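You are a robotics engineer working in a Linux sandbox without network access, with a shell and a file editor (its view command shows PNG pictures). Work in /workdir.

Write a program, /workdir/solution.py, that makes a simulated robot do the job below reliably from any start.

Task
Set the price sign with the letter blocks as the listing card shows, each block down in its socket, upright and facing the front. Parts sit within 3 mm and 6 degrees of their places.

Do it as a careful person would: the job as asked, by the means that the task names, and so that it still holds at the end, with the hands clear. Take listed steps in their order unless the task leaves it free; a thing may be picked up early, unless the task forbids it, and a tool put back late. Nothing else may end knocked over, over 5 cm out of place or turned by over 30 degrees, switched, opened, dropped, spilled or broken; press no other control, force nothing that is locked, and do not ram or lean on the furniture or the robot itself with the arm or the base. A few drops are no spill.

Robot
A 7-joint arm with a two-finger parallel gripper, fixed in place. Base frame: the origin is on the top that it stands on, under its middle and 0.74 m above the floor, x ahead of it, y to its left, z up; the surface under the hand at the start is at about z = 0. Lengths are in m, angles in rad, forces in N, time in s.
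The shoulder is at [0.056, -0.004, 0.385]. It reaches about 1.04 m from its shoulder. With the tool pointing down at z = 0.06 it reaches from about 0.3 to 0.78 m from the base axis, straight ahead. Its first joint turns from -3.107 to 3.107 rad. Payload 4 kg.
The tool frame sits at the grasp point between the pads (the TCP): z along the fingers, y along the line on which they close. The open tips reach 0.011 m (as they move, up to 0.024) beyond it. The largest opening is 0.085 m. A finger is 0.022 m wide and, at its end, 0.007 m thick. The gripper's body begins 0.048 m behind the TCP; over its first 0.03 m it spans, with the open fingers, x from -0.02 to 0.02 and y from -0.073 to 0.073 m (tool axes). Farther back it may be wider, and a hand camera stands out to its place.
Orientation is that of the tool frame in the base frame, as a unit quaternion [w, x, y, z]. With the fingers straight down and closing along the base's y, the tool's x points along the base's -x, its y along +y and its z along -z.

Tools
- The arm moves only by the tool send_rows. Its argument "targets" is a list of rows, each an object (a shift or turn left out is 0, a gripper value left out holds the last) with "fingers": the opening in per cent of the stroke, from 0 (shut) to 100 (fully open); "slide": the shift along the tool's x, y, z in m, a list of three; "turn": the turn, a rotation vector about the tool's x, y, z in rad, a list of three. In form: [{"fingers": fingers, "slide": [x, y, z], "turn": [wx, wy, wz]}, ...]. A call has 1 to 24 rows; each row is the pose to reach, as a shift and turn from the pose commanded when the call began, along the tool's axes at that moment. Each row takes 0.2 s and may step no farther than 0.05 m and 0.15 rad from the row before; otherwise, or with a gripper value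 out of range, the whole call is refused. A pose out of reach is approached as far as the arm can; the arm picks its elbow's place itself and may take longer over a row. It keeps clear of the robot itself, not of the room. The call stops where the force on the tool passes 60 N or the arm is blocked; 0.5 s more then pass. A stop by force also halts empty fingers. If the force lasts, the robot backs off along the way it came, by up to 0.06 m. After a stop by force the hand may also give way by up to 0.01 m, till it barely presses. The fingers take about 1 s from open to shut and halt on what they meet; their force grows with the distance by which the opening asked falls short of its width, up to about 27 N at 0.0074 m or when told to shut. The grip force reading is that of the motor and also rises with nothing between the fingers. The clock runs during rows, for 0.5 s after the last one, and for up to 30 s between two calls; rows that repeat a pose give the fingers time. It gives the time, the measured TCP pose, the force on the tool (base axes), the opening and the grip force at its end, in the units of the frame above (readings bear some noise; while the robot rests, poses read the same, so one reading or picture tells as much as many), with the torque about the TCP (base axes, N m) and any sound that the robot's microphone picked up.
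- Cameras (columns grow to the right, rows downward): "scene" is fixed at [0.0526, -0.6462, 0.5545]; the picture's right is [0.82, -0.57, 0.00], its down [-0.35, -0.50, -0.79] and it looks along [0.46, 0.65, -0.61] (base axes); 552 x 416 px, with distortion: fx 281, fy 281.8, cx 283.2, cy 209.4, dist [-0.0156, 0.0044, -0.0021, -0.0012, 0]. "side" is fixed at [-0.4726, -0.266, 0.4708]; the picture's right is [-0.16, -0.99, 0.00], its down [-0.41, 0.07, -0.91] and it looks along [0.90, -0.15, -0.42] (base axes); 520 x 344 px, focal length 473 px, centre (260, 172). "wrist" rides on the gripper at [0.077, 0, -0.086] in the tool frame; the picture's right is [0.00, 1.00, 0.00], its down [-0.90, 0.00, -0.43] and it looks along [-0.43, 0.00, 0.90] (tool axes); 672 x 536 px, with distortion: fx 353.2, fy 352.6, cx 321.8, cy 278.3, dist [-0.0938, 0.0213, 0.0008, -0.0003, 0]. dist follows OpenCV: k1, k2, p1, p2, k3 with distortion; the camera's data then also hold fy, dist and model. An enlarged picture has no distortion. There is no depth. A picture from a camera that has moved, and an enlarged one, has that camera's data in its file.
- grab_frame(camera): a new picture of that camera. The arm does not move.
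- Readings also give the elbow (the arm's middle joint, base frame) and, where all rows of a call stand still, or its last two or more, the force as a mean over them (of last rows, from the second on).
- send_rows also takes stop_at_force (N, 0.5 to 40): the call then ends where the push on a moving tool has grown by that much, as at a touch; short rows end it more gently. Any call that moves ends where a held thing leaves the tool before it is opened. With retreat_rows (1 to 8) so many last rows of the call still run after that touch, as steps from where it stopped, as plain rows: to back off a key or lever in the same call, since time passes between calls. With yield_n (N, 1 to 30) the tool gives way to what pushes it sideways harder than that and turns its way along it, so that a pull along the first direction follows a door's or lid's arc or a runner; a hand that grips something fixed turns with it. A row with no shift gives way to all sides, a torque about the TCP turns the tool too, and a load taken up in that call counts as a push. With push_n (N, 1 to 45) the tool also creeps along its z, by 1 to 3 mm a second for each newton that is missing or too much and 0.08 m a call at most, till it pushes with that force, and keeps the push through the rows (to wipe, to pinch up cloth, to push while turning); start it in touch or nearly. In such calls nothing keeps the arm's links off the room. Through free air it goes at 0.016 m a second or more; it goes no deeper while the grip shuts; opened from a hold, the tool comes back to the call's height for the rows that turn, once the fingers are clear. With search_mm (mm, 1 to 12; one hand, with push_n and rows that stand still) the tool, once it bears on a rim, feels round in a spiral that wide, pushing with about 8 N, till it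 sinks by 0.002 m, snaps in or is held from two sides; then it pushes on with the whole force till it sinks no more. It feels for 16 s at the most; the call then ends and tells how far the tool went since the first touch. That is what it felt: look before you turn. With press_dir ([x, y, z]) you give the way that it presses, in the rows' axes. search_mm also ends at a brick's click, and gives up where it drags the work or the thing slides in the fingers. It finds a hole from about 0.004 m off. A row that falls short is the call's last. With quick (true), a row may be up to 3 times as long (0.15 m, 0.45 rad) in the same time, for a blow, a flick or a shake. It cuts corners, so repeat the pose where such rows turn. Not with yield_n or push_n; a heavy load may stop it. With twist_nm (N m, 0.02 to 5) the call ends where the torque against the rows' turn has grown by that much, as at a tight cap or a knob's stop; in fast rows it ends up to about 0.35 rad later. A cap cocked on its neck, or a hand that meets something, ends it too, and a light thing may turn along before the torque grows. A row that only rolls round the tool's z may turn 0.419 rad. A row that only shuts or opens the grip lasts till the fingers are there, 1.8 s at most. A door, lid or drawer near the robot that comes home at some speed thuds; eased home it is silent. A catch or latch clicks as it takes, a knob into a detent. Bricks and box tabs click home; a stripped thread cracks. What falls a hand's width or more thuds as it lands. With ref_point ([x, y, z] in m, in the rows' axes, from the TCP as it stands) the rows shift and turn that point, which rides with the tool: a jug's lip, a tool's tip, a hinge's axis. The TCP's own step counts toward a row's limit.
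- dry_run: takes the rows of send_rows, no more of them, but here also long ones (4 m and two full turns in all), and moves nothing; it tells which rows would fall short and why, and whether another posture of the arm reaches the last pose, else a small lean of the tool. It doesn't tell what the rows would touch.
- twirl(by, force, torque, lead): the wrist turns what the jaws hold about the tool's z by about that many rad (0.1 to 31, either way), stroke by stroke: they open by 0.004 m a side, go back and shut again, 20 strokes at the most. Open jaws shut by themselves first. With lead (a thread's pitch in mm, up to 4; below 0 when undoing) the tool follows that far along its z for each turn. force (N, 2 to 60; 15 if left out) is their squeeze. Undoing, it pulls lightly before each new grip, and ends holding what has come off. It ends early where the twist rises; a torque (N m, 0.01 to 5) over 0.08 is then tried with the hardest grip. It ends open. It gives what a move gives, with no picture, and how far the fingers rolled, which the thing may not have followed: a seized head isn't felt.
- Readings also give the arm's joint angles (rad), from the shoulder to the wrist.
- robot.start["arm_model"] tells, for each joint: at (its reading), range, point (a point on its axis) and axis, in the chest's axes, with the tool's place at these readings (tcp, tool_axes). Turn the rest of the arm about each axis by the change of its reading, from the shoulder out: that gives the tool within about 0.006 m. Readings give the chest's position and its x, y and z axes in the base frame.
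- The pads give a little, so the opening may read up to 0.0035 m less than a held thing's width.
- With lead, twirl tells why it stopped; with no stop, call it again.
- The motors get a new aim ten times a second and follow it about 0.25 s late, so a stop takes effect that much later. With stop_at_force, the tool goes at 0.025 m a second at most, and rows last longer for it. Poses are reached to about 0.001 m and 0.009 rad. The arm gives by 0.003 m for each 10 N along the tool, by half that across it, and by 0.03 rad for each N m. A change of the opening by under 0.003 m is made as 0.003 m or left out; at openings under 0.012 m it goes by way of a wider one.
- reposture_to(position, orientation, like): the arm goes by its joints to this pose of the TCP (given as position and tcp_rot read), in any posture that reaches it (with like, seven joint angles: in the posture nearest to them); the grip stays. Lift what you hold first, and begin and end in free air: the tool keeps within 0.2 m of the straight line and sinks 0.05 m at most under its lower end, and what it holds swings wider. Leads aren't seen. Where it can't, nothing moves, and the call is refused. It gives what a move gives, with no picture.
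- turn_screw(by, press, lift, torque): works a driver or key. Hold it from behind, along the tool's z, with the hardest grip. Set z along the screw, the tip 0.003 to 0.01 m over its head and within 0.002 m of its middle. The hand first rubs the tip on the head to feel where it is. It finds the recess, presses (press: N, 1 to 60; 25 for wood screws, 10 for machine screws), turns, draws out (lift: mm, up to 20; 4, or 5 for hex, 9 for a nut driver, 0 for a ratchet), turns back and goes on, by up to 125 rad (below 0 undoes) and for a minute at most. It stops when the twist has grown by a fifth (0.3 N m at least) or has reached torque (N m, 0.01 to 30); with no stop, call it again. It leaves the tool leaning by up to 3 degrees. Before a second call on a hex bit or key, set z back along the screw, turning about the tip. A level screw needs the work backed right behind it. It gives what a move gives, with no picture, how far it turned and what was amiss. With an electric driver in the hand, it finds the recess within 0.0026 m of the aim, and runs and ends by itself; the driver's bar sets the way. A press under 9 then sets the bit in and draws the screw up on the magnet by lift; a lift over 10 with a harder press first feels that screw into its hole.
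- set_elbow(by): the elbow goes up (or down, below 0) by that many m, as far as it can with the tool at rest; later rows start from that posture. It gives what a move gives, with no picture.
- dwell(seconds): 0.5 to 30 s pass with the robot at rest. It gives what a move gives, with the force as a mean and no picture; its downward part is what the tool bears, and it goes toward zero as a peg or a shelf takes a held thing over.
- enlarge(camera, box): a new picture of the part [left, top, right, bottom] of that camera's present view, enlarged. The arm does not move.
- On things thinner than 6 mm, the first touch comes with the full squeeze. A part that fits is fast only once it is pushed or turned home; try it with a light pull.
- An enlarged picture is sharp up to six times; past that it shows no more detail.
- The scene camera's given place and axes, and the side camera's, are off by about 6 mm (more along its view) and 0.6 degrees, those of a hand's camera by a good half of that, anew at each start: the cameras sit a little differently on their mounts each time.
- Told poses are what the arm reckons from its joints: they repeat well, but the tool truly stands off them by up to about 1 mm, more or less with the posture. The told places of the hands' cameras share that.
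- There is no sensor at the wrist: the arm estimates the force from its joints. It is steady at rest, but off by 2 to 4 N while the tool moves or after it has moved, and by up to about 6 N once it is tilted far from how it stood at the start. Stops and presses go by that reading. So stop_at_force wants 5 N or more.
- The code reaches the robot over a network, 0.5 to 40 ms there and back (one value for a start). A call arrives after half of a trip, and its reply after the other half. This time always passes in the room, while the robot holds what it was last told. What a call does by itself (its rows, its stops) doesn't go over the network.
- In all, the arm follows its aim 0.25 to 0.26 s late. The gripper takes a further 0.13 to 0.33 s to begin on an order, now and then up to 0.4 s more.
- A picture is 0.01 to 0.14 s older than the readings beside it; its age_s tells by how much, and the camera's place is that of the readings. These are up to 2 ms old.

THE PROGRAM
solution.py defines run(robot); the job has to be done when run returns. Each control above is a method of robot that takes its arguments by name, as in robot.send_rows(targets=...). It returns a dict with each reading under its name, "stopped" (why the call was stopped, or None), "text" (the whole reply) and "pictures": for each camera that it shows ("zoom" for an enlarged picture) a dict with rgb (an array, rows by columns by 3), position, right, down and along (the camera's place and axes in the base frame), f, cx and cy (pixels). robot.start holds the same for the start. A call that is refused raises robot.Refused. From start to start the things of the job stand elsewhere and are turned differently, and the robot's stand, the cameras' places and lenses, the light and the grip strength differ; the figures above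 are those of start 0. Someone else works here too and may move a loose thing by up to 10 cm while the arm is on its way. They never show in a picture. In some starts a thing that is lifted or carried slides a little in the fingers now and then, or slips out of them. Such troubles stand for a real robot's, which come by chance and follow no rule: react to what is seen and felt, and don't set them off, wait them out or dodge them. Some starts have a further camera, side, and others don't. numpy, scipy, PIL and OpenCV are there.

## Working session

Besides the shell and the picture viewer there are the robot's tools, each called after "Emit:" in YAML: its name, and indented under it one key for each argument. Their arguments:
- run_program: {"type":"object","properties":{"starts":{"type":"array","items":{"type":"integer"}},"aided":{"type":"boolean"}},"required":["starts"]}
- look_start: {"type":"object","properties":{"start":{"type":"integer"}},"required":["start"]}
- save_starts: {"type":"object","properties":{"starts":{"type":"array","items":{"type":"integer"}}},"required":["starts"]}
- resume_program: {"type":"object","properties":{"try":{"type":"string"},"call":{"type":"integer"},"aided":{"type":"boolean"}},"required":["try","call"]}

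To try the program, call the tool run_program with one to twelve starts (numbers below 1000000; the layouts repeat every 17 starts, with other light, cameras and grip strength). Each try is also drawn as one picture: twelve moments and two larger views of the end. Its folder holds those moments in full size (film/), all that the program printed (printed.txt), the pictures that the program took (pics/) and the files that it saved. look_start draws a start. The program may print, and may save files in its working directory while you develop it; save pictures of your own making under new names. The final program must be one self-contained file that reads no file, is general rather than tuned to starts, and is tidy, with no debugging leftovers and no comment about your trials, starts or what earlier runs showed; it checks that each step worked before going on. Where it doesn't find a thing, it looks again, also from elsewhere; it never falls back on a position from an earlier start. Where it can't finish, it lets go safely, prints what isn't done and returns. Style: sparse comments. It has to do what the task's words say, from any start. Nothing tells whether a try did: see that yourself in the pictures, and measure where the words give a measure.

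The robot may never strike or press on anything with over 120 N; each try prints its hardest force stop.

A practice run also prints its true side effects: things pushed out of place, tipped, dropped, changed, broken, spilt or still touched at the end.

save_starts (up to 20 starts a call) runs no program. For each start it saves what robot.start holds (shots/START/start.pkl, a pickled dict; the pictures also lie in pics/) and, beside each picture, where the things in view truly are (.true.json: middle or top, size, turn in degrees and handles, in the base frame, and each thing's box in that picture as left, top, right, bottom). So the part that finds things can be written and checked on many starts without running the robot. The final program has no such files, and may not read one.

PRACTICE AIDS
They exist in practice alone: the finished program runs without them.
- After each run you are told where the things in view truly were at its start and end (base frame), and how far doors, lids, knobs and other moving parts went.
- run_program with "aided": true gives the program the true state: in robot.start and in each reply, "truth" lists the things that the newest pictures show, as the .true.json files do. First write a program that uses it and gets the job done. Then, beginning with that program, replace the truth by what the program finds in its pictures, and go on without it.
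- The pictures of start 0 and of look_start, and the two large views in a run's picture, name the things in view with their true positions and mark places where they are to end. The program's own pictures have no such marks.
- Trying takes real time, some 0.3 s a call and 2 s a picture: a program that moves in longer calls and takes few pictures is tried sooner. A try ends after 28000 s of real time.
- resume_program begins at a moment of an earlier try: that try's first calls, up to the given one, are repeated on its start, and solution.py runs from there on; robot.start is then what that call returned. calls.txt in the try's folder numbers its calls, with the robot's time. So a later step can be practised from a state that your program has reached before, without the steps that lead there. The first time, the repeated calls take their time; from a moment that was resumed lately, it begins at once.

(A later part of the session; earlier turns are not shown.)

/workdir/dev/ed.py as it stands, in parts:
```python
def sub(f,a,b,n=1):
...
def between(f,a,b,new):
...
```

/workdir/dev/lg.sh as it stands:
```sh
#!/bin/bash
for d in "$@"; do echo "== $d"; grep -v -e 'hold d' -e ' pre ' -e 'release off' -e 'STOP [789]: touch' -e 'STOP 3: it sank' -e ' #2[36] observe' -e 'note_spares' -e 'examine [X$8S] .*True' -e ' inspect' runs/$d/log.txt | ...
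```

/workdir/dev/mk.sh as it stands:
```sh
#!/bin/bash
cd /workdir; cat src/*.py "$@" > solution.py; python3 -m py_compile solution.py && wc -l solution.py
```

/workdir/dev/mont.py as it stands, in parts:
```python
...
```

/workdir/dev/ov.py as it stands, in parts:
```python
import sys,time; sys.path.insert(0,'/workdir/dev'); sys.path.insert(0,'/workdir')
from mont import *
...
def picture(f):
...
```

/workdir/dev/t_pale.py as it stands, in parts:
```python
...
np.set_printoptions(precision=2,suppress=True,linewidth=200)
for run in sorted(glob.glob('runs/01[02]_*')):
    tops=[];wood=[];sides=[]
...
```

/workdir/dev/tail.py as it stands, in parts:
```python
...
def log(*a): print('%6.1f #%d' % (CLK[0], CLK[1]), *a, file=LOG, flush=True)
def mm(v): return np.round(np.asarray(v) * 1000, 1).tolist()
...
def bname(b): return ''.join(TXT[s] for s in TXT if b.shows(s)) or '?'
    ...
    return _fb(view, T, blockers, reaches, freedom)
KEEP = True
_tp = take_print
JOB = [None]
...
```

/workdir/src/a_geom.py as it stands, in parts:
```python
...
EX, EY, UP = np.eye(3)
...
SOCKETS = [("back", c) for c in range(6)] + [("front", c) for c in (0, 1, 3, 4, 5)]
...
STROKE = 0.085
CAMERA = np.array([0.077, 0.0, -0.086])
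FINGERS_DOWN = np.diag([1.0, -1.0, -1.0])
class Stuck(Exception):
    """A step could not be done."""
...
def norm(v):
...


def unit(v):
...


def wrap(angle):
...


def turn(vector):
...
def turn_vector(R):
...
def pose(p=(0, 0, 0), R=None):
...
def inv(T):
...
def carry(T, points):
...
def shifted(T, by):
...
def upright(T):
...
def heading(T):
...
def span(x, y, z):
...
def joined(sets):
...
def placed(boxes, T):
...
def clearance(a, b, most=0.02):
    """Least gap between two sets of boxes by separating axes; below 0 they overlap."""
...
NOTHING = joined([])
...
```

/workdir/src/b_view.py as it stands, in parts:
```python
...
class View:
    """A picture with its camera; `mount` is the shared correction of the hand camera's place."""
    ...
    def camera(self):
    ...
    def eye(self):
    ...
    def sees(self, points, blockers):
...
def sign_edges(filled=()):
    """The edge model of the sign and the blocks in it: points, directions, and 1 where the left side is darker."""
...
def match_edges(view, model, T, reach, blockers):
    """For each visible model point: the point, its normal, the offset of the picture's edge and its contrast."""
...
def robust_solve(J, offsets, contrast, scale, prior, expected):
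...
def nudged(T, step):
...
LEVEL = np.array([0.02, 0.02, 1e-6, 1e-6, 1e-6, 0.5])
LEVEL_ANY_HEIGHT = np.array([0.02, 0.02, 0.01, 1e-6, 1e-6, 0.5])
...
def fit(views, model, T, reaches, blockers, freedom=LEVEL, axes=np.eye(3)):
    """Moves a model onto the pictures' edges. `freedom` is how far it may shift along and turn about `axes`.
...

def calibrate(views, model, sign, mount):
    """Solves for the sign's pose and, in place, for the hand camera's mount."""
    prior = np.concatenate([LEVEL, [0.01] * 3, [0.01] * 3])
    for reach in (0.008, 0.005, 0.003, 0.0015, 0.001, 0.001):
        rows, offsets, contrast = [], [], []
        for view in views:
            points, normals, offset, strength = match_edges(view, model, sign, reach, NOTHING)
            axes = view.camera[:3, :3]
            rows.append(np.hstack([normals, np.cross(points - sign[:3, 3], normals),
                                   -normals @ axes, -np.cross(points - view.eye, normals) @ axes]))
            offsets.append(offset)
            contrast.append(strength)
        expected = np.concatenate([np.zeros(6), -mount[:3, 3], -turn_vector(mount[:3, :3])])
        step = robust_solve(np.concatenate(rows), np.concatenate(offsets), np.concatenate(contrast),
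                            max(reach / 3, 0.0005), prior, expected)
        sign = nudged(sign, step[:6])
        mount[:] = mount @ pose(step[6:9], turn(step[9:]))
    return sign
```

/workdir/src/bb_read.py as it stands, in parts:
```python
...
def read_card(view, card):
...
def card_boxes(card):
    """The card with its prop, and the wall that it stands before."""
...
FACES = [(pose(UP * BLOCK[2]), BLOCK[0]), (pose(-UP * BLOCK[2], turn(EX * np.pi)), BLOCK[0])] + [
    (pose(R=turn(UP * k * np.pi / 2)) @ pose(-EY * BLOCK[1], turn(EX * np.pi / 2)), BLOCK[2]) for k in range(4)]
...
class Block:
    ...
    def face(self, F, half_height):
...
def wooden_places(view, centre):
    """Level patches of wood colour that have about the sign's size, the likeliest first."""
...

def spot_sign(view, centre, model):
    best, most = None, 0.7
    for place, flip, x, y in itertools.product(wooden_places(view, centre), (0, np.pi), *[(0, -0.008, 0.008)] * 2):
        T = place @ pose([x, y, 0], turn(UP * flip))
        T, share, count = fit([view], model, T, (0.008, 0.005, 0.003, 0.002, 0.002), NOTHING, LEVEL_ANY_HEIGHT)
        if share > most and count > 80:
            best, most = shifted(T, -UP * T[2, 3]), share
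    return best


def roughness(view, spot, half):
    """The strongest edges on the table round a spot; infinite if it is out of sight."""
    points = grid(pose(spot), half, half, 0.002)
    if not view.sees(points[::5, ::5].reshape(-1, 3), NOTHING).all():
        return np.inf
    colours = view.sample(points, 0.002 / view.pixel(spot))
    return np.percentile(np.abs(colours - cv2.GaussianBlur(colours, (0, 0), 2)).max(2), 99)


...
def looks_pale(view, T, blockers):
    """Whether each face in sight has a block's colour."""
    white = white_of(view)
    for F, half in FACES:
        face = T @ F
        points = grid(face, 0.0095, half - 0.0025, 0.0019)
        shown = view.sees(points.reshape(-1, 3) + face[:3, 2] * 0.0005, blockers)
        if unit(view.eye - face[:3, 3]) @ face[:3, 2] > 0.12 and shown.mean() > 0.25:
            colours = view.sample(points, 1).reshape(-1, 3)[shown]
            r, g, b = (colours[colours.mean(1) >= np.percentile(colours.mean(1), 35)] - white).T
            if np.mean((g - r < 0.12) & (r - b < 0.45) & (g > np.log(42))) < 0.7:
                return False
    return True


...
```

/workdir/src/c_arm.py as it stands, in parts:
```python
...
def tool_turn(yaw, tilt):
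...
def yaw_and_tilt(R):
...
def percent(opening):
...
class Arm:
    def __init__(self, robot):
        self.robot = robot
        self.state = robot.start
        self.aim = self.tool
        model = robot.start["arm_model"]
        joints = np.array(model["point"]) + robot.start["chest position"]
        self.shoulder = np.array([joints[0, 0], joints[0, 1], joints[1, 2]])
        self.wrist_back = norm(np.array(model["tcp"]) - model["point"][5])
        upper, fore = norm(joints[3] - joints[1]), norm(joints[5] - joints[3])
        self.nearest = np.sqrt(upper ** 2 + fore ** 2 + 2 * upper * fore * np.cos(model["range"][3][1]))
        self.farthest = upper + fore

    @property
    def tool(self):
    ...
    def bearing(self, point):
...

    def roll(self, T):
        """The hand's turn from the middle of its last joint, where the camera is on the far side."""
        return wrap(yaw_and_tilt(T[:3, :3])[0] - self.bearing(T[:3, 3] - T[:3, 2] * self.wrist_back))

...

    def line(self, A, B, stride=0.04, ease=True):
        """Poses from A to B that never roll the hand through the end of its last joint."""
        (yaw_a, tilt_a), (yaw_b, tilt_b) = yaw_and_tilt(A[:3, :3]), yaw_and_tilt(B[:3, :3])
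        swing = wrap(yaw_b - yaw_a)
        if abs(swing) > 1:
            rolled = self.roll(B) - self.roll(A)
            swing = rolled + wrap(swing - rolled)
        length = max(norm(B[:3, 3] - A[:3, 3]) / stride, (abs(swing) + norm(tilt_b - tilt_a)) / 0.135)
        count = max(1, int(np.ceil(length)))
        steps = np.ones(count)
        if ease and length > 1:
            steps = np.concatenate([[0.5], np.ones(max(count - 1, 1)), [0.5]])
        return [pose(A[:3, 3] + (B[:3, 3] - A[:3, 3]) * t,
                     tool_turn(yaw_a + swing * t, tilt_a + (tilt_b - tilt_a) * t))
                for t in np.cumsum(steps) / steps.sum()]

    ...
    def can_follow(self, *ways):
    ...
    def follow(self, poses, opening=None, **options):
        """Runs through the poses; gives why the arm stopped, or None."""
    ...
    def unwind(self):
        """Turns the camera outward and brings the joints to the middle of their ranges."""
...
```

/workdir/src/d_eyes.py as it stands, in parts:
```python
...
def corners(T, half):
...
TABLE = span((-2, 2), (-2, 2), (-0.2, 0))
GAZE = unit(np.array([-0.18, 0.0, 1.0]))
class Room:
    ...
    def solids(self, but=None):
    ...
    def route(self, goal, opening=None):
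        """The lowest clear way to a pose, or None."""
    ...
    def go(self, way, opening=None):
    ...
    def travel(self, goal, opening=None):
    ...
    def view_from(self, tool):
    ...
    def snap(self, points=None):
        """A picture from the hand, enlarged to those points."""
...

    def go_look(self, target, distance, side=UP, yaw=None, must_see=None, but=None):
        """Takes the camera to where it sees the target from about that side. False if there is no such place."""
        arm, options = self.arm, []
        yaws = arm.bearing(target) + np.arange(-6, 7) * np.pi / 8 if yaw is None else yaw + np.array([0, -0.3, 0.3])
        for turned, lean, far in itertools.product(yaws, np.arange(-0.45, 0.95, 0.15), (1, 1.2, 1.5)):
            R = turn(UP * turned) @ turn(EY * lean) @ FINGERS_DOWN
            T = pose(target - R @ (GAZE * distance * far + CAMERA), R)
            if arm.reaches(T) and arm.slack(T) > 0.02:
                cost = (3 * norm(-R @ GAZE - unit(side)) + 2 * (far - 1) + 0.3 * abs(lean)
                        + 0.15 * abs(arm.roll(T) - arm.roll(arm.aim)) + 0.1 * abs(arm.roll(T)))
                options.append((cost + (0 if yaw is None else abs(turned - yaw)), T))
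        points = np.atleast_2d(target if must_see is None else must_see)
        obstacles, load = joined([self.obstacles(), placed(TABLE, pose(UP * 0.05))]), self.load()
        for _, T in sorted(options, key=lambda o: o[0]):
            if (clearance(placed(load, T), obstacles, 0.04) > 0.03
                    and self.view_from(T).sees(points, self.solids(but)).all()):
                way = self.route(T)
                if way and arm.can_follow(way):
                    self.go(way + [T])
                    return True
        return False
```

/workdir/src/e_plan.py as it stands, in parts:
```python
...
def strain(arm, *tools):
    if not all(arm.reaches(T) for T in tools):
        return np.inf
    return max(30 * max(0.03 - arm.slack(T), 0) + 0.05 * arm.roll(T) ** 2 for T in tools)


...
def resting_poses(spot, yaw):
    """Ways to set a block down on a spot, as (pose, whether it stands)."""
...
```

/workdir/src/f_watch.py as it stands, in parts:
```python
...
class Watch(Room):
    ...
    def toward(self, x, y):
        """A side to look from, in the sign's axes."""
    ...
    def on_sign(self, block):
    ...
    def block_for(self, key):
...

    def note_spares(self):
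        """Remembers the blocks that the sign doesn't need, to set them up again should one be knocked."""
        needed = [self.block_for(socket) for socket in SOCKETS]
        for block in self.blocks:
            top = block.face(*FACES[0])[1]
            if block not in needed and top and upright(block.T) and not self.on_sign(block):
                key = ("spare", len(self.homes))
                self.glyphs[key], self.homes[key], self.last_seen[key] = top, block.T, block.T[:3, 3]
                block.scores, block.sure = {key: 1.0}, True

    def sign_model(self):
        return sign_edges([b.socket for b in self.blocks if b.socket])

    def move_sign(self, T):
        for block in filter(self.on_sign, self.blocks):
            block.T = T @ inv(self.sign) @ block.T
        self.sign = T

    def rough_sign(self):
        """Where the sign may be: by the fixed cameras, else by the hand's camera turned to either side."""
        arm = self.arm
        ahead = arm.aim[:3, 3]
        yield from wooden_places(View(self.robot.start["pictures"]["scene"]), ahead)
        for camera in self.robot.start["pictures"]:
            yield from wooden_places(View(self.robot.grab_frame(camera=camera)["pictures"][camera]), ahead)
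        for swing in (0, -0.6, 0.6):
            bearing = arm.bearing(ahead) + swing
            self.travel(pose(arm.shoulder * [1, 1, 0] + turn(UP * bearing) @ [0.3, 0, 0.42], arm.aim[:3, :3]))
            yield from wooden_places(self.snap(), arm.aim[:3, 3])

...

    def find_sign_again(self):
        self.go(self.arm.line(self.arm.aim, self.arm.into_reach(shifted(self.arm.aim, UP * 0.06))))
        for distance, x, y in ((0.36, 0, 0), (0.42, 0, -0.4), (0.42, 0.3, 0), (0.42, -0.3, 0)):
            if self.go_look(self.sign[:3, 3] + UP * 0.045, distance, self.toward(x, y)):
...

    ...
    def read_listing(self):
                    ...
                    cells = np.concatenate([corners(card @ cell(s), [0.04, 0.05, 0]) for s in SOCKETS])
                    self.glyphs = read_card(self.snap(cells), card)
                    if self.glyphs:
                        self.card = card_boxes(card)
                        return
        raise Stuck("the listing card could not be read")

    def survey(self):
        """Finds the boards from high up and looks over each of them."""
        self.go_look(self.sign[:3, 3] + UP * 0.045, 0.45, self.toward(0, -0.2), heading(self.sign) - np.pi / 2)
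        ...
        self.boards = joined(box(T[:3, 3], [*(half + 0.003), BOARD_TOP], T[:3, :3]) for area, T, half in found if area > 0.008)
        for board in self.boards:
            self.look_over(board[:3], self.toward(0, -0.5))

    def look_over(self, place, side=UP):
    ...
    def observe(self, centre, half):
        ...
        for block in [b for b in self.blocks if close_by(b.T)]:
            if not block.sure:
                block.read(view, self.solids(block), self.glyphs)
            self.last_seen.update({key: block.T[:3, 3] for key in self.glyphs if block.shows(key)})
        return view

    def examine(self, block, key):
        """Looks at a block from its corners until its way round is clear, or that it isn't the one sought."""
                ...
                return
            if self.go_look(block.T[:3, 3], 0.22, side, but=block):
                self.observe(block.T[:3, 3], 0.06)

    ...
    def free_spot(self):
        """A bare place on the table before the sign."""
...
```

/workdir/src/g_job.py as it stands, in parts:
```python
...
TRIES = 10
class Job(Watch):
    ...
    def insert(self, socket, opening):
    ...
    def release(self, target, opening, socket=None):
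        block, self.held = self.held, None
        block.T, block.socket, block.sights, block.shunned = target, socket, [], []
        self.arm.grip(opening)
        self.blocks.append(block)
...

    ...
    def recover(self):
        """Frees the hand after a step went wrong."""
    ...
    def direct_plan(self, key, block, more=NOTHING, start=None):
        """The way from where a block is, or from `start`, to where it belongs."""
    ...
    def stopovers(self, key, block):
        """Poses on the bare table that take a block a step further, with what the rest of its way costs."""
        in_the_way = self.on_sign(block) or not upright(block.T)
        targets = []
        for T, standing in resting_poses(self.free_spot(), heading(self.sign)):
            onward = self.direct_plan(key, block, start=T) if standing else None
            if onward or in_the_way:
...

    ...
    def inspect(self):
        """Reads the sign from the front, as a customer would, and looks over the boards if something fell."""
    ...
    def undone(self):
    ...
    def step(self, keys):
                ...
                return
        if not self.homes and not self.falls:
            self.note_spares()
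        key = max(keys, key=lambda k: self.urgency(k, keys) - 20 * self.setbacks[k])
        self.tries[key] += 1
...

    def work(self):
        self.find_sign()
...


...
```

```bash
cd /workdir && cat > dev/t_cal.py <<'EOF'
import sys; sys.path.insert(0,'/workdir/dev')
from ov import *
import glob
np.set_printoptions(precision=1,suppress=True,linewidth=200)
def one(fs):
    mount=np.eye(4); vs=[View(picture(f),mount) for f in fs]; model=sign_edges()
    c=vs[0].eye+vs[0].camera[:3,2]*.3
    T=spot_sign(vs[0],c,model)
    if T is None: return 'none'
    S=calibrate(vs[1:],model,T,mount)
    return (T[:2,3]*1e3,S[:2,3]*1e3,round(np.degrees(heading(S)),1),mount[:3,3]*1e3,turn_vector(mount[:3,:3])*1e3,[round(float(fit([v],model,S,[0.001],NOTHING)[1]),2) for v in vs[1:]])
for run in sorted(glob.glob('runs/01[02]_*')):
    fs=sorted(glob.glob(run+'/pics/*.png'))
    fs=[f for f in fs if not os.path.basename(f).startswith('000')]
    for k in range(3 if run.endswith('012_start9') else 1): print(run,str(one(fs[4*k:4*k+4])).replace('array','').replace('np.float64',''))
EOF
python3 dev/t_cal.py
```

```text
runs/010_start0 (([ 312.8, -374.1]), ([ 308.7, -374.4]), (-42.6), ([ 1.8, -1.6,  8. ]), ([1.7, 1.2, 4.5]), [1.0, 1.0, 1.0])
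runs/010_start3 (([479.9, -13.6]), ([484.1, -19.6]), (9.3), ([ 2.7, -1.2, -6.4]), ([2.2, 5.8, 4. ]), [1.0, 1.0, 1.0])
runs/010_start4 (([480.7, -39.2]), ([473.9, -39.4]), (2.1), ([-0.6,  0.4,  4.1]), ([-9. ,  1.2,  3.4]), [1.0, 1.0, 1.0])
runs/010_start5 (([472.9,   5.3]), ([473.3,   5.3]), (5.2), ([ 1.6, -2.2,  2. ]), ([-0.1, -6.9,  5.7]), [1.0, 1.0, 1.0])
runs/010_start6 (([480.4,  24.6]), ([479.8,  21.4]), (0.4), ([ 2.5,  1.4, -4.5]), ([-2.6,  0.9,  3.8]), [1.0, 1.0, 1.0])
runs/010_start7 (([477. , -12.4]), ([472. , -10.4]), (-8.0), ([-1.4,  0.4,  8.8]), ([ -0.4,   3.5, -14.1]), [1.0, 1.0, 1.0])
runs/012_start0 (([ 312.8, -374.1]), ([ 308.9, -374.4]), (-42.1), ([ 1.3, -1.2,  8. ]), ([ 3.8,  4.5, -1.7]), [1.0, 1.0, 1.0])
runs/012_start11 (([484.9, -34.2]), ([482.2, -36.4]), (-5.6), ([1.5, 0.7, 0.5]), ([-2.3,  4.9, -6. ]), [1.0, 1.0, 1.0])
runs/012_start12 (([475.7, -21.7]), ([477. , -22.2]), (-8.9), ([ 0.1, -0.6, -3.8]), ([ 0. , -1. ,  6.7]), [1.0, 1.0, 1.0])
runs/012_start13 (([485.3,   9. ]), ([481. ,  11.4]), (5.5), ([-1.2,  1.1,  2.6]), ([ -1.4,  -1.2, -12.3]), [1.0, 1.0, 1.0])
runs/012_start8 (([476.6, -31.4]), ([478. , -31.4]), (-13.6), ([ 0.6, -1.5,  2.5]), ([ 3.3, -1.2, -2.3]), [1.0, 1.0, 1.0])
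runs/012_start9 (([492.8, -30.7]), ([493.9, -35.2]), (-3.5), ([ 1.4, -4.4,  5.6]), ([1.3, 6.6, 1.2]), [0.15, 1.0, 0.13])
runs/012_start9 (([495.4, -32. ]), ([494.7, -37.1]), (-3.4), ([ 4.4, -5.1,  4.8]), ([ 1.1,  2.6, -1.8]), [0.55, 1.0, 0.37])
runs/012_start9 (([491.7, -30.9]), ([490.9, -40.6]), (-3.5), ([ 6.8, -1.9,  6.3]), ([0.6, 7.2, 0.5]), [0.99, 1.0, 1.0])
```

```bash
cd /workdir && PYTHONPATH=dev python3 - <<'EOF'
from ed import *
sub('bb_read.py','''            if np.mean((g - r < 0.12) & (r - b < 0.45) & (g > np.log(42))) < 0.7:''',
'''            warmest = 0.22 if face[2, 2] > 0.8 else 0.48
            if np.mean((g - r < 0.12) & (r - b < warmest) & (g > np.log(42))) < 0.7:''')
between('bb_read.py','def spot_sign','def roughness','''def sign_near(view, model, places):
    """The best fit of the sign from round these poses, or None."""
    best, most = None, 0.7
    for place, x, y in itertools.product(places, *[(0, -0.011, 0.011)] * 2):
        T, share, count = fit([view], model, place @ pose([x, y, 0]), (0.008, 0.005, 0.003, 0.002, 0.002),
                              NOTHING, LEVEL_ANY_HEIGHT)
        if share > most and count > 80:
            best, most = T, share
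    return best


def spot_sign(view, centre, model):
    places = [T @ pose(R=turn(UP * flip)) for T in wooden_places(view, centre) for flip in (0, np.pi)]
    T = sign_near(view, model, places)
    return None if T is None else shifted(T, -UP * T[2, 3])


''')
between('b_view.py','def calibrate',None,'''def calibrate(views, seen, model, sign, mount):
    """From where each view has seen the sign, solves for its pose and, in place, for the hand camera's mount."""
    prior = np.concatenate([LEVEL, [0.01] * 3, [0.01] * 3])
    for reach, scale in ((0.002, 0.01), (0.003, 0.001), (0.002, 0.0007), (0.001, 0.0005), (0.001, 0.0005)):
        rows, offsets, contrast = [], [], []
        for view, T in zip(views, seen):
            points, normals, offset, strength = match_edges(view, model, T, reach, NOTHING)
            axes = view.camera[:3, :3]
            rows.append(np.hstack([normals, np.cross(points - sign[:3, 3], normals),
                                   -normals @ axes, -np.cross(points - view.eye, normals) @ axes]))
            offsets.append(offset + (normals * (points - carry(sign @ inv(T), points))).sum(1))
            contrast.append(strength)
        expected = np.concatenate([np.zeros(6), -mount[:3, 3], -turn_vector(mount[:3, :3])])
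        step = robust_solve(*map(np.concatenate, (rows, offsets, contrast)), scale, prior, expected)
        sign = nudged(sign, step[:6])
        seen = [sign] * len(views)
        mount[:] = mount @ pose(step[6:9], turn(step[9:]))
    return sign


''')
sub('c_arm.py','''        upper, fore = norm(joints[3] - joints[1]), norm(joints[5] - joints[3])
        self.nearest = np.sqrt(upper ** 2 + fore ** 2 + 2 * upper * fore * np.cos(model["range"][3][1]))
        self.farthest = upper + fore
''','''        self.upper, self.fore = norm(joints[3] - joints[1]), norm(joints[5] - joints[3])
        self.nearest = abs(self.upper + self.fore * np.exp(1j * model["range"][3][1]))
''')
between('c_arm.py','    def roll','    def line','''    def wrist(self, T):
        return T[:3, 3] - T[:3, 2] * self.wrist_back - self.shoulder

    def roll(self, T):
        """The hand's turn from the middle of its last joint, where the camera is on the far side."""
        return wrap(yaw_and_tilt(T[:3, :3])[0] - self.bearing(self.shoulder + self.wrist(T)))

    def bend(self, T):
        """The hand's angle inward from the line of the forearm. Near zero the wrist may flip over."""
        out = self.wrist(T)
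        cosine = (out @ out + self.fore ** 2 - self.upper ** 2) / (2 * norm(out) * self.fore)
        forearm = np.arctan2(out[2], norm(out[:2])) - np.arccos(np.clip(cosine, -1, 1))
        return forearm - np.arctan2(T[2, 2], T[:2, 2] @ unit(out[:2]))

    def slack(self, T):
        """How far the wrist is from the inner or outer end of its reach."""
        distance = norm(self.wrist(T))
        return min(distance - self.nearest, self.upper + self.fore - distance)

    def reaches(self, T):
        return self.slack(T) > 0.012 and abs(self.roll(T)) < 2.5

    def into_reach(self, T):
        for _ in range(20):
            if self.slack(T) > 0.01:
                break
            out = self.wrist(T)
            T = shifted(T, unit(out * [1, 1, 0]) * (0.005 if norm(out) < self.nearest + 0.1 else -0.005))
        return T

    def twisted(self):
        joints = self.state["joint angles"]
        return max(abs(joints[2]), abs(joints[4]) - 0.3) > 0.9

''')
between('d_eyes.py','    def go_look',None,'''    def straighten(self):
        """Brings the elbow back on top where it has wandered to the side."""
        arm = self.arm
        if arm.twisted():
            arm.state = self.robot.set_elbow(by=0.3)
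            arm.aim = arm.tool
        if arm.twisted() and self.held is None:
            spot = carry(self.sign, [0, -0.1, 0.35])
            self.travel(arm.into_reach(pose(spot, tool_turn(arm.bearing(spot) + arm.roll(arm.aim) / 2, np.zeros(3)))))
            arm.unwind()

    def go_look(self, target, distance, side=UP, yaw=None, but=None, leeway=2):
        """Takes the camera to where it sees the target from about that side. False if there is no such place."""
        self.straighten()
        arm, options = self.arm, []
        yaws = arm.bearing(target) + np.arange(-6, 7) * np.pi / 8 if yaw is None else yaw + np.array([0, -0.3, 0.3])
        for turned, lean, far in itertools.product(yaws, np.arange(-0.45, 0.95, 0.15), (1, 1.2, 1.5)):
            R = turn(UP * turned) @ turn(EY * lean) @ FINGERS_DOWN
            T = pose(target - R @ (GAZE * distance * far + CAMERA), R)
            aside = norm(-R @ GAZE - unit(side))
            if arm.reaches(T) and arm.slack(T) > 0.02 and aside < leeway:
                cost = (3 * aside + 2 * (far - 1) + 0.3 * abs(lean) + 5 * max(0.25 - arm.bend(T), 0)
                        + 0.15 * abs(arm.roll(T) - arm.roll(arm.aim)) + 0.1 * abs(arm.roll(T)))
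                options.append((cost + (0 if yaw is None else abs(turned - yaw)), T))
        obstacles, load = joined([self.obstacles(), placed(TABLE, pose(UP * 0.05))]), self.load()
        for _, T in sorted(options, key=lambda o: o[0]):
            if (clearance(placed(load, T), obstacles, 0.04) > 0.03
                    and self.view_from(T).sees(target[None], self.solids(but))[0]):
                way = self.route(T)
                if way and arm.can_follow(way):
                    self.go(way + [T])
                    return True
        return False


''')
sub('e_plan.py','''    return max(30 * max(0.03 - arm.slack(T), 0) + 0.05 * arm.roll(T) ** 2 for T in tools)''',
'''    return max(30 * max(0.03 - arm.slack(T), 0) + 0.05 * arm.roll(T) ** 2 + 2 * max(0.1 - arm.bend(T), 0) for T in tools)''')
between('f_watch.py','    def note_spares','    def sign_model','''    def note_spares(self):
        """Remembers the blocks that the sign doesn't need, to set them up again should one be knocked."""
        known = [self.block_for(key) for key in self.glyphs]
        for block in self.blocks:
            if block not in known and upright(block.T) and not self.on_sign(block) and block.face(*FACES[0])[1]:
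                key = ("spare", len(self.homes))
                self.glyphs[key], self.homes[key], self.last_seen[key] = block.face(*FACES[0])[1], block.T, block.T[:3, 3]
                block.scores, block.sure = {key: 1.0}, True

    def drop_phantoms(self):
        """With every block accounted for, a nameless one on the sign was a trick of the light."""
        known = [self.block_for(key) for key in self.glyphs]
        if self.homes and None not in known:
            self.blocks = [b for b in self.blocks if b in known or not self.on_sign(b)]

''')
between('f_watch.py','    def rough_sign','    def find_sign_again','''    def swung_to(self, point):
        """The hand at that point with its last joint as it is."""
        arm = self.arm
        return arm.into_reach(pose(point, turn(UP * (arm.bearing(point) - arm.bearing(arm.aim[:3, 3]))) @ arm.aim[:3, :3]))

    def rough_sign(self):
        """Where the sign may be: by the pictures from where the hand is, then with the hand swung to either side."""
        arm = self.arm
        ahead = arm.aim[:3, 3]
        for camera in sorted(self.robot.start["pictures"], key=("scene", "wrist", "side").index):
            yield from wooden_places(View(self.robot.grab_frame(camera=camera)["pictures"][camera]), ahead)
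        for swing in (0, -0.5, 0.5):
            spot = arm.shoulder * [1, 1, 0] + turn(UP * (arm.bearing(ahead) + swing)) @ [0.3, 0, 0.42]
            arm.follow(arm.line(arm.aim, self.swung_to(spot)))
            yield from wooden_places(self.snap(), spot)

    def sight_in(self):
        """Looks at the sign from three sides to learn how the hand's camera truly sits."""
        model, views, seen = sign_edges(), [], []
        self.card = placed(span((-1, 1), (0.18, 1), (0, 2)), self.sign)
        for yaw, back in ((np.pi / 2, 0.15), (0, 0), (-np.pi / 2, -0.5)):
            if self.go_look(self.sign[:3, 3] + UP * 0.045, 0.23, self.toward(0, back), heading(self.sign) + yaw):
                view = self.snap(corners(shifted(self.sign, UP * 0.022), [0.125, 0.09, 0.022]))
                T = sign_near(view, model, [self.sign])
                if T is not None:
                    views.append(view)
                    seen.append(T)
        if len(views) < 2:
            return False
        self.sign = calibrate(views, seen, model, self.sign, self.mount)
        return all(fit([view], model, self.sign, [0.001], NOTHING)[1] > 0.75 for view in views)

    def find_sign(self):
        arm = self.arm
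        arm.follow(arm.line(arm.aim, shifted(arm.aim, UP * (0.37 - arm.aim[2, 3]))), STROKE)
        for place in self.rough_sign():
            if 0.25 < norm(place[:2, 3]) < 0.8:
                arm.follow(arm.line(arm.aim, self.swung_to(place[:3, 3] + UP * 0.35)))
                arm.unwind()
                for _ in range(3):
                    self.mount[:] = np.eye(4)
                    self.sign = spot_sign(self.snap(), place[:3, 3], sign_edges())
                    if self.sign is None:
                        break
                    if self.sight_in():
                        return
                    self.go_look(self.sign[:3, 3] + UP * 0.045, 0.38)
        raise Stuck("the sign was not found")

''')
sub('f_watch.py','''        for board in self.boards:
            self.look_over(board[:3], self.toward(0, -0.5))
''','''        for board, side in itertools.product(self.boards, (UP, self.toward(0, -0.5))):
            self.look_over(board[:3], side)
''')
sub('f_watch.py','''            if self.go_look(block.T[:3, 3], 0.22, side, but=block):''','''            if self.go_look(block.T[:3, 3], 0.22, side, but=block, leeway=0.55):''')
sub('f_watch.py','''        """Finds the boards from high up and looks over each of them."""''','''        """Finds the boards from high up and looks over each, from above and from the front."""''')
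sub('g_job.py','''        in_the_way = self.on_sign(block) or not upright(block.T)
        targets = []
        for T, standing in resting_poses(self.free_spot(), heading(self.sign)):
''','''        poses = resting_poses(self.free_spot(), heading(self.sign))
        if not block.sure:
            return [(T, 0) for T, _ in poses]
        in_the_way = self.on_sign(block) or not upright(block.T)
        targets = []
        for T, standing in poses:
''')
sub('g_job.py','''        if not block.sure:
            return self.examine(block, key)
        stopovers = None
        for _ in range(6):
            plan = self.direct_plan(key, block)
''','''        if not block.sure and key not in block.examined:
            return self.examine(block, key)
        self.straighten()
        stopovers = None
        for _ in range(6):
            plan = self.direct_plan(key, block) if block.sure else None
''')
sub('g_job.py','''        block.T, block.socket, block.sights, block.shunned = target, socket, [], []
''','''        block.T, block.socket, block.sights, block.shunned, block.examined = target, socket, [], [], set()
''')
sub('g_job.py','''        if not self.homes and not self.falls:
            self.note_spares()
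''','''        if not self.falls:
            self.note_spares()
        self.drop_phantoms()
''')
between('g_job.py','    def work(self)','def run','''    def begin(self):
        for tries_left in (2, 1, 0):
            try:
                self.find_sign()
                self.read_listing()
                return self.survey()
            except (Stuck, self.robot.Refused):
                if not tries_left:
                    raise
                self.blocks = []

    def work(self):
        self.begin()
        inspected = False
        for _ in range(TRIES * len(SOCKETS)):
            try:
                keys = [key for key in self.undone() if self.tries[key] < TRIES]
                if keys:
                    inspected = False
                    self.step(keys)
                elif inspected:
                    return
                else:
                    self.inspect()
                    inspected = True
            except (Stuck, self.robot.Refused) as trouble:
                print(f"Looking again: {trouble}.")
                self.recover()


''')
sub('f_watch.py','''                    self.glyphs = read_card(self.snap(cells), card)
                    if self.glyphs:
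                        self.card = card_boxes(card)
''','''                    glyphs = read_card(self.snap(cells), card)
                    if glyphs:
                        self.glyphs, self.card = glyphs, card_boxes(card)
''')
EOF
sed -i 's/S=calibrate(vs\[1:\],model,T,mount)/S=calibrate(vs[1:],[sign_near(v,model,[T]) for v in vs[1:]],model,T,mount)/' dev/t_cal.py; dev/mk.sh dev/tail.py; time python3 dev/t_cal.py
```

```text
1836 solution.py
runs/010_start0 (([ 312.8, -374.1]), ([ 308.7, -374.4]), (-42.6), ([ 1.8, -1.6,  8. ]), ([1.7, 1.2, 4.5]), [1.0, 1.0, 1.0])
runs/010_start3 (([479.9, -13.6]), ([484.1, -19.6]), (9.3), ([ 2.7, -1.2, -6.4]), ([2.2, 5.8, 4. ]), [1.0, 1.0, 1.0])
runs/010_start4 (([480.7, -39.2]), ([473.9, -39.4]), (2.1), ([-0.6,  0.4,  4.1]), ([-9. ,  1.2,  3.4]), [1.0, 1.0, 1.0])
runs/010_start5 (([472.9,   5.3]), ([473.3,   5.3]), (5.2), ([ 1.6, -2.2,  2. ]), ([-0.1, -6.9,  5.8]), [1.0, 1.0, 1.0])
runs/010_start6 (([480.4,  24.6]), ([479.8,  21.4]), (0.4), ([ 2.5,  1.4, -4.5]), ([-2.6,  0.9,  3.8]), [1.0, 1.0, 1.0])
runs/010_start7 (([477. , -12.4]), ([472. , -10.4]), (-8.0), ([-1.4,  0.4,  8.8]), ([ -0.4,   3.5, -14.1]), [1.0, 1.0, 1.0])
runs/012_start0 (([ 312.8, -374.1]), ([ 308.9, -374.4]), (-42.2), ([ 1.3, -1.2,  8. ]), ([ 3.8,  4.4, -1.6]), [1.0, 1.0, 1.0])
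runs/012_start11 (([484.9, -34.2]), ([482.2, -36.4]), (-5.6), ([1.5, 0.7, 0.5]), ([-2.3,  4.8, -6. ]), [1.0, 1.0, 1.0])
runs/012_start12 (([475.7, -21.7]), ([477. , -22.2]), (-8.9), ([ 0.1, -0.6, -3.8]), ([ 0. , -1. ,  6.6]), [1.0, 1.0, 1.0])
runs/012_start13 (([485.3,   9. ]), ([481. ,  11.4]), (5.5), ([-1.2,  1.1,  2.6]), ([ -1.4,  -1.2, -12.3]), [1.0, 1.0, 1.0])
runs/012_start8 (([476.6, -31.4]), ([478. , -31.4]), (-13.6), ([ 0.6, -1.5,  2.5]), ([ 3.3, -1.2, -2.3]), [1.0, 1.0, 1.0])
runs/012_start9 (([492.8, -30.7]), ([490.8, -40.7]), (-3.3), ([ 6.9, -1.8,  6.3]), ([ 1. ,  7.9, -2. ]), [0.99, 1.0, 1.0])
runs/012_start9 (([495.4, -32. ]), ([491. , -40.7]), (-3.4), ([ 7.2, -1.6,  6.2]), ([ 1.4,  6.4, -2.6]), [0.99, 1.0, 1.0])
runs/012_start9 (([491.7, -30.9]), ([490.9, -40.6]), (-3.5), ([ 6.8, -1.9,  6.3]), ([0.6, 7.1, 0.5]), [0.99, 1.0, 1.0])
real	0m11.922s
user	0m11.624s
sys	0m0.554s
```

```bash
cd /workdir && sed -i 's/^KEEP = True/KEEP = False/' dev/tail.py && cat > dev/tail_drop.py <<'EOF'

import random
DROP = dict(n=0, rows=None, held=None, rnd=None, p=0.4, most=4, seed=1)
_fo = Arm.follow
def follow(self, poses, opening=None, **o):
    job = JOB[0]; D = DROP
    if D['rnd'] is None: D['rnd'] = random.Random(int(abs(self.robot.start['position'][0]) * 1e4) + D['seed'])
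    if job.held is None: D['held'] = None
    elif D['held'] is not job.held:
        D['held'] = job.held
        D['rows'] = D['rnd'].randint(4, 24) if D['n'] < D['most'] and D['rnd'].random() < D['p'] else None
    if job.held is not None and D['rows'] is not None and opening is None and 'push_n' not in o:
        if D['rows'] < len(poses):
            k = D['rows']; D['rows'] = None; D['n'] += 1
            if k > 12: _fo(self, poses[:k - 6], **o); poses = poses[k - 6:]; k = 6
            part = poses[:k + 3]; rows = self.rows(part)
            for r in rows[k:]: r['fingers'] = percent(job.width + 0.004)
            self.state = self.robot.send_rows(targets=rows); self.aim = part[-1]
            _fo(self, [self.aim], job.width + 0.004)
            _fo(self, [self.aim], 0)
            log('DROP', bname(job.held), mm(self.tool[:3, 3]), self.opening)
            if self.opening < 0.01: return 'dropped'
            return _fo(self, poses[k + 3:], **o)
        D['rows'] -= len(poses)
    return _fo(self, poses, opening, **o)
Arm.follow = follow
EOF
dev/mk.sh dev/tail.py dev/tail_drop.py; cat > dev/res.py <<'EOF'
import sys,re,glob
print('see run replies')
EOF
```

```text
1862 solution.py
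```

Emit:
run_program:
  starts: [17,14,15,16]
  aided: true

```text
start 17: the program ran to its end; ended at 1182 s after 815 calls; force stops 0; side effects: none; picture: runs/013_start17/film.png
truly, at the start (base frame, m): price sign base middle [0.308, -0.373, 0.022], turned -42.0 degrees; letter j block middle [0.166, -0.142, 0.027], turned -39.0 degrees; letter a block middle [0.469, -0.446, 0.027], turned -43.0 degrees; letter c block middle [0.557, -0.441, 0.027], turned -131.0 degrees; letter k block middle [0.253, -0.139, 0.027], turned -42.0 degrees; letter e block middle [0.078, -0.145, 0.027], turned -133.0 degrees; letter t block middle [0.474, -0.534, 0.027], turned -41.0 degrees; letter x block middle [0.562, -0.528, 0.027], turned -43.0 degrees; letter s block middle [0.163, -0.055, 0.027], turned -45.0 degrees; dollar sign block middle [0.168, -0.23, 0.027], turned -134.0 degrees; digit one block middle [0.603, -0.482, 0.027], turned -133.0 degrees; digit eight block middle [0.428, -0.493, 0.027], turned -43.0 degrees; letter m block middle [0.123, -0.188, 0.027], turned -45.0 degrees; letter r block middle [0.211, -0.185, 0.027], turned -135.0 degrees; first block board middle [0.166, -0.142, 0.004], turned -43.0 degrees
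truly, at the end (base frame, m): price sign base middle [0.31, -0.375, 0.022], turned -41.0 degrees; letter j block middle [0.275, -0.301, 0.051], turned -41.0 degrees; letter a block middle [0.298, -0.319, 0.051], turned -41.0 degrees; letter c block middle [0.321, -0.339, 0.051], turned -41.0 degrees; letter k block middle [0.343, -0.358, 0.051], turned -41.0 degrees; letter e block middle [0.367, -0.378, 0.051], turned -41.0 degrees; letter t block middle [0.388, -0.398, 0.051], turned -41.0 degrees; letter x block middle [0.231, -0.352, 0.029], turned -41.0 degrees; letter s block middle [0.254, -0.371, 0.029], turned -41.0 degrees; dollar sign block middle [0.207, -0.483, 0.012], turned -152.0 degrees; digit one block middle [0.297, -0.414, 0.032], turned 49.0 degrees; digit eight block middle [0.344, -0.45, 0.029], turned -41.0 degrees; letter d block middle [0.51, -0.4, 0.027], turned 47.0 degrees; letter r block middle [0.211, -0.185, 0.027], turned -135.0 degrees; digit three block middle [0.515, -0.487, 0.027], turned 51.0 degrees; second block board middle [0.515, -0.487, 0.004], turned -42.0 degrees
Looking again: the block slipped out.
Looking again: the block did not go into its socket.
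Looking again: the block did not go into its socket.
Looking again: the block did not go into its socket.
Looking again: the arm stopped on its way (dropped).
Looking again: the block did not go into its socket.
Looking again: the block did not go into its socket.
Looking again: the arm stopped on its way (stopped in row 6: the held thing left the tool; the commanded pose is now the measured one).
Looking again: the block is not between the fingers.
Looking again: the block is no longer where it was.
Not done: front row, place 4.
Not done: front row, place 5.

start 14: the program ran to its end; ended at 821 s after 579 calls; force stops 0; side effects: none; picture: runs/013_start14/film.png
truly, at the start (base frame, m): price sign base middle [0.491, -0.018, 0.022], turned -3.0 degrees; letter j block middle [0.228, 0.007, 0.027], turned 2.0 degrees; letter a block middle [0.66, 0.003, 0.027], turned -9.0 degrees; letter c block middle [0.73, 0.056, 0.027], turned -97.0 degrees; letter k block middle [0.291, 0.067, 0.027], turned -1.0 degrees; letter e block middle [0.164, -0.054, 0.027], turned -92.0 degrees; letter t block middle [0.713, -0.067, 0.027], turned -8.0 degrees; letter x block middle [0.783, -0.014, 0.027], turned -9.0 degrees; letter s block middle [0.167, 0.07, 0.027], turned -4.0 degrees; dollar sign block middle [0.288, -0.057, 0.027], turned -93.0 degrees; digit one block middle [0.792, 0.047, 0.027], turned -99.0 degrees; digit eight block middle [0.652, -0.059, 0.027], turned -9.0 degrees; letter m block middle [0.226, -0.055, 0.027], turned -4.0 degrees; letter r block middle [0.29, 0.005, 0.027], turned -93.0 degrees
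truly, at the end (base frame, m): price sign base middle [0.491, -0.018, 0.022], turned -3.0 degrees; letter j block middle [0.418, 0.02, 0.051], turned -3.0 degrees; letter a block middle [0.448, 0.019, 0.051], turned -3.0 degrees; letter c block middle [0.478, 0.017, 0.051], turned -4.0 degrees; letter k block middle [0.511, 0.016, 0.062], turned -3.0 degrees; letter e block middle [0.538, 0.013, 0.051], turned -3.0 degrees; letter t block middle [0.568, 0.011, 0.051], turned -3.0 degrees; letter x block middle [0.414, -0.048, 0.029], turned -3.0 degrees; letter s block middle [0.445, -0.049, 0.029], turned -3.0 degrees; dollar sign block middle [0.505, -0.053, 0.029], turned -3.0 degrees; digit one block middle [0.535, -0.054, 0.029], turned -3.0 degrees; digit eight block middle [0.564, -0.056, 0.029], turned -4.0 degrees; letter r block middle [0.29, 0.005, 0.027], turned -93.0 degrees; letter d block middle [0.669, 0.064, 0.027], turned 80.0 degrees; digit three block middle [0.722, -0.006, 0.027], turned 84.0 degrees; second block board middle [0.722, -0.006, 0.004], turned -8.0 degrees
Looking again: the arm stopped on its way (stopped in row 5: the held thing left the tool; the commanded pose is now the measured one).
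Looking again: the arm stopped on its way (dropped).
Looking again: the arm stopped on its way (dropped).
Looking again: the arm stopped on its way (dropped).
Not done: back row, place 4.

start 15: the program ran to its end; ended at 560 s after 377 calls; force stops 0; side effects: none; picture: runs/013_start15/film.png
truly, at the start (base frame, m): price sign base middle [0.475, 0.017, 0.022], turned -9.0 degrees; letter j block middle [0.24, 0.02, 0.027], turned 7.0 degrees; letter a block middle [0.658, 0.017, 0.027], turned -8.0 degrees; letter c block middle [0.727, 0.072, 0.027], turned -96.0 degrees; letter k block middle [0.298, 0.085, 0.027], turned 4.0 degrees; letter e block middle [0.182, -0.045, 0.027], turned -87.0 degrees; letter t block middle [0.713, -0.052, 0.027], turned -7.0 degrees; letter x block middle [0.781, 0.003, 0.027], turned -8.0 degrees; letter s block middle [0.175, 0.078, 0.027], turned 1.0 degrees; dollar sign block middle [0.305, -0.038, 0.027], turned -88.0 degrees; digit one block middle [0.788, 0.064, 0.027], turned -98.0 degrees; digit eight block middle [0.651, -0.044, 0.027], turned -8.0 degrees; letter d block middle [0.665, 0.079, 0.027], turned 81.0 degrees; digit three block middle [0.72, 0.01, 0.027], turned 85.0 degrees; second block board middle [0.72, 0.01, 0.004], turned -7.0 degrees; letter l block middle [0.774, -0.059, 0.027], turned -10.0 degrees
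truly, at the end (base frame, m): price sign base middle [0.475, 0.017, 0.022], turned -9.0 degrees; letter j block middle [0.244, 0.051, 0.02], turned 6.0 degrees; letter a block middle [0.437, 0.058, 0.051], turned -9.0 degrees; letter c block middle [0.466, 0.053, 0.051], turned -8.0 degrees; letter k block middle [0.496, 0.048, 0.051], turned -9.0 degrees; letter e block middle [0.525, 0.043, 0.051], turned -9.0 degrees; letter t block middle [0.555, 0.038, 0.051], turned -9.0 degrees; letter x block middle [0.396, -0.004, 0.029], turned -9.0 degrees; letter s block middle [0.425, -0.009, 0.029], turned -9.0 degrees; dollar sign block middle [0.485, -0.019, 0.029], turned -9.0 degrees; digit one block middle [0.514, -0.024, 0.029], turned -9.0 degrees; digit eight block middle [0.544, -0.029, 0.029], turned -9.0 degrees; letter r block middle [0.302, 0.024, 0.027], turned -88.0 degrees; letter d block middle [0.665, 0.079, 0.027], turned 81.0 degrees; letter m block middle [0.243, -0.042, 0.027], turned 1.0 degrees; first block board middle [0.24, 0.02, 0.004], turned 3.0 degrees
Looking again: the block slipped out.
Looking again: the arm stopped on its way (stopped in row 7: the held thing left the tool; the commanded pose is now the measured one).
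Looking again: the arm stopped on its way (dropped).
Looking again: no grasp for the block.
Looking again: the arm stopped on its way (dropped).
Looking again: no grasp for the block.
Looking again: no grasp for the block.
Looking again: no grasp for the block.
Looking again: no grasp for the block.
Looking again: no grasp for the block.
Looking again: the block slipped out.
Looking again: no grasp for the block.
Looking again: no grasp for the block.
Not done: back row, place 1.

start 16: the program ran to its end; ended at 5431 s after 4309 calls; force stops 0; side effects: none; picture: runs/013_start16/film.png
truly, at the start (base frame, m): price sign base middle [0.478, -0.005, 0.022], turned -5.0 degrees; letter j block middle [0.235, 0.021, 0.027], turned 5.0 degrees; letter a block middle [0.668, 0.016, 0.027], turned -1.0 degrees; letter c block middle [0.73, 0.078, 0.027], turned -90.0 degrees; letter k block middle [0.296, 0.084, 0.027], turned 2.0 degrees; letter e block middle [0.174, -0.042, 0.027], turned -89.0 degrees; letter t block middle [0.73, -0.046, 0.027], turned 0.0 degrees; letter x block middle [0.792, 0.016, 0.027], turned -1.0 degrees; letter s block middle [0.172, 0.082, 0.027], turned -1.0 degrees; dollar sign block middle [0.298, -0.04, 0.027], turned -90.0 degrees; digit one block middle [0.792, 0.078, 0.027], turned -91.0 degrees; digit eight block middle [0.668, -0.046, 0.027], turned -2.0 degrees; listing card middle [0.502, 0.29, 0.133], turned 2.0 degrees; letter d block middle [0.668, 0.078, 0.027], turned 88.0 degrees; letter r block middle [0.297, 0.022, 0.027], turned -90.0 degrees; digit five block middle [0.234, 0.083, 0.027], turned -2.0 degrees
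truly, at the end (base frame, m): price sign base middle [0.478, -0.005, 0.022], turned -5.0 degrees; letter j block middle [0.406, 0.035, 0.051], turned -4.0 degrees; letter a block middle [0.668, 0.016, 0.027], turned -1.0 degrees; letter c block middle [0.73, 0.078, 0.027], turned -90.0 degrees; letter k block middle [0.296, 0.084, 0.027], turned 2.0 degrees; letter e block middle [0.526, 0.025, 0.051], turned -5.0 degrees; letter t block middle [0.73, -0.046, 0.027], turned 0.0 degrees; letter x block middle [0.792, 0.016, 0.027], turned -1.0 degrees; letter s block middle [0.344, -0.041, 0.017], turned -152.0 degrees; dollar sign block middle [0.298, -0.04, 0.027], turned -90.0 degrees; digit one block middle [0.52, -0.043, 0.029], turned -5.0 degrees; digit eight block middle [0.668, -0.046, 0.027], turned -2.0 degrees; letter m block middle [0.236, -0.041, 0.027], turned -1.0 degrees; digit two block middle [0.173, 0.02, 0.027], turned 2.0 degrees; letter r block middle [0.297, 0.022, 0.027], turned -90.0 degrees; first block board middle [0.235, 0.021, 0.004], turned 1.0 degrees
can; nothing moved.
Looking again: row 3 steps farther than a row can; nothing moved.
Looking again: row 3 steps farther than a row can; nothing moved.
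Looking again: row 3 steps farther than a row can; nothing moved.
Looking again: row 3 steps farther than a row can; nothing moved.
Looking again: row 3 steps farther than a row can; nothing moved.
Looking again: row 3 steps farther than a row can; nothing moved.
Looking again: row 3 steps farther than a row can; nothing moved.
Looking again: row 3 steps farther than a row can; nothing moved.
Looking again: row 3 steps farther than a row can; nothing moved.
Looking again: row 3 steps farther than a row can; nothing moved.
Looking again: row 3 steps farther than a row can; nothing moved.
Looking again: row 3 steps farther than a row can; nothing moved.
Looking again: row 3 steps farther than a row can; nothing moved.
Looking again: row 3 steps farther than a row can; nothing moved.
Looking again: row 3 steps farther than a row can; nothing moved.
Looking again: row 3 steps farther than a row can; nothing moved.
Looking again: row 3 steps farther than a row can; nothing moved.
Looking again: row 3 steps farther than a row can; nothing moved.
Looking again: row 3 steps farther than a row can; nothing moved.
Looking again: row 3 steps farther than a row can; nothing moved.
Looking again: row 3 steps farther than a row can; nothing moved.
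Looking again: row 3 steps farther than a row can; nothing moved.
Looking again: row 3 steps farther than a row can; nothing moved.
Looking again: row 3 steps farther than a row can; nothing moved.
Looking again: row 3 steps farther than a row can; nothing moved.
Looking again: row 3 steps farther than a row can; nothing moved.
Looking again: row 3 steps farther than a row can; nothing moved.
Looking again: row 3 steps farther than a row can; nothing moved.
Looking again: row 3 steps farther than a row can; nothing moved.
Looking again: row 3 steps farther than a row can; nothing moved.
Looking again: row 3 steps farther than a row can; nothing moved.
Looking again: row 3 steps farther than a row can; nothing moved.
Looking again: row 3 steps farther than a row can; nothing moved.
Looking again: row 3 steps farther than a row can; nothing moved.
Not done: back row, place 2.
Not done: back row, place 3.
Not done: back row, place 4.
Not done: back row, place 6.
Not done: front row, place 1.
Not done: front row, place 2.
Not done: front row, place 4.
Not done: front row, place 6.
```

```bash
cd /workdir; tail -qn1 runs/013_start*/log.txt; W=190 dev/lg.sh 013_start16 | sed -n '3,45p'; grep -c 'STUCK\|REFUSED' runs/013_start16/log.txt; grep 'search' runs/013_start16/log.txt | head -5
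```

```text
 821.0 #579 END real 713
 560.0 #377 END real 522
5429.8 #4207 END real 4341
1181.7 #815 END real 1084
  31.0 #24 observe [235.8, 17.5, 48.0] gone [] new ?~(237,-42,27)0.70 J(235,20,27)1.00 ?~(173,19,27)0.67 E(175,-43,27)1.00 S~(172,81,27)1.00 ?~(297,22,27)0.68 ?~(234,83,27)0.86 K(296,84,27)1
  41.0 #30 observe [728.2, 16.2, 48.0] gone [] new ?~(730,16,27)0.77 T(731,-46,27)1.00 X~(792,16,27)1.00 A(668,15,27)1.00 C(730,78,27)1.00 8~(669,-47,27)1.00 ?~(793,-46,27)0.56 ?~(668,77,27)
  64.0 #43 pick 1 to [520, -43, 29] up c0.61 tilt 7>8 roll -7>96 w24
  95.6 #62 pick E to [526, 25, 51] up c1.64 tilt 30>30 roll 10>64 w24
 124.7 #80 pick J to [407, 34, 51] up c1.04 tilt 22>23 roll -1>-7 w24
 141.6 #89   sign True [-0.2, 1.1, 0.4] 1.2
 146.6 #92 DROP J [412.7, 34.0, 97.3] 0.0
 146.6 #92 STUCK step the block slipped out
 149.2 #94 search J
 151.6 #97 observe [412.7, 34.0, 48.0] gone [] new J(406,35,51)0.99
 151.6 #97 search -> True
 151.6 #98 pick S to [431, -35, 29] up c1.82 tilt 30>30 roll -16>1 w24
 170.0 #108 DROP S [438.0, -36.3, 128.3] 0.0
 170.0 #108 STUCK step the arm stopped on its way (dropped)
 171.5 #109 search S
 180.3 #118 observe [315.6, -32.4, 48.0] gone [] new ?~_(347,-41,12)0.00
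 184.6 #121 observe [347.2, -41.0, 12.0] gone [('?', [347.2, -41.0, 12.0])] new 
 184.6 #121 examine S ? [347.2, -41.0, 12.0] -> ? False 0 False
 189.6 #124   sign True [1.3, -0.4, 0.0] 0.5
 196.4 #130   sign True [-1.1, 1.0, -0.1] 1.4
 220.9 #149 REFUSED send_rows row 3 steps farther than a row can; nothing moved
 220.9 #149 search S
 231.2 #158 observe [315.2, -32.7, 48.0] gone [] new ?~_(348,-42,12)0.00
 238.9 #162 observe [348.1, -41.5, 12.0] gone [('?', [348.1, -41.5, 12.0])] new 
 238.9 #162 examine S ? [348.1, -41.5, 12.0] -> ? False 0 False
 250.8 #171   sign True [-1.0, 0.7, -0.3] 0.8
 275.1 #190 REFUSED send_rows row 3 steps farther than a row can; nothing moved
 275.1 #190 search S
 294.9 #208   sign True [-1.0, 0.8, -0.1] -0.6
 319.1 #227 REFUSED send_rows row 3 steps farther than a row can; nothing moved
 319.1 #227 search S
 329.3 #236 observe [315.3, -32.8, 48.0] gone [] new ?~_(348,-41,12)0.00
 333.5 #239 observe [347.9, -41.5, 12.0] gone [('?', [347.9, -41.5, 12.0])] new 
 333.5 #239 examine S ? [347.9, -41.5, 12.0] -> ? False 0 False
 345.5 #248   sign True [-0.9, 1.0, -0.2] -0.0
 369.8 #267 REFUSED send_rows row 3 steps farther than a row can; nothing moved
 369.8 #267 search S
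 380.2 #276 observe [315.3, -32.5, 48.0] gone [] new ?~_(348,-41,12)0.00
 384.5 #279 observe [347.8, -41.3, 12.0] gone [('?', [347.8, -41.3, 12.0])] new 
 384.5 #279 examine S ? [347.8, -41.3, 12.0] -> ? False 0 False
 420.7 #307 REFUSED send_rows row 3 steps farther than a row can; nothing moved
 420.7 #307 search S
 431.1 #316 observe [315.4, -33.0, 48.0] gone [] new ?~_(348,-41,12)0.00
104
 149.2 #94 search J
 151.6 #97 search -> True
 171.5 #109 search S
 220.9 #149 search S
 275.1 #190 search S
```

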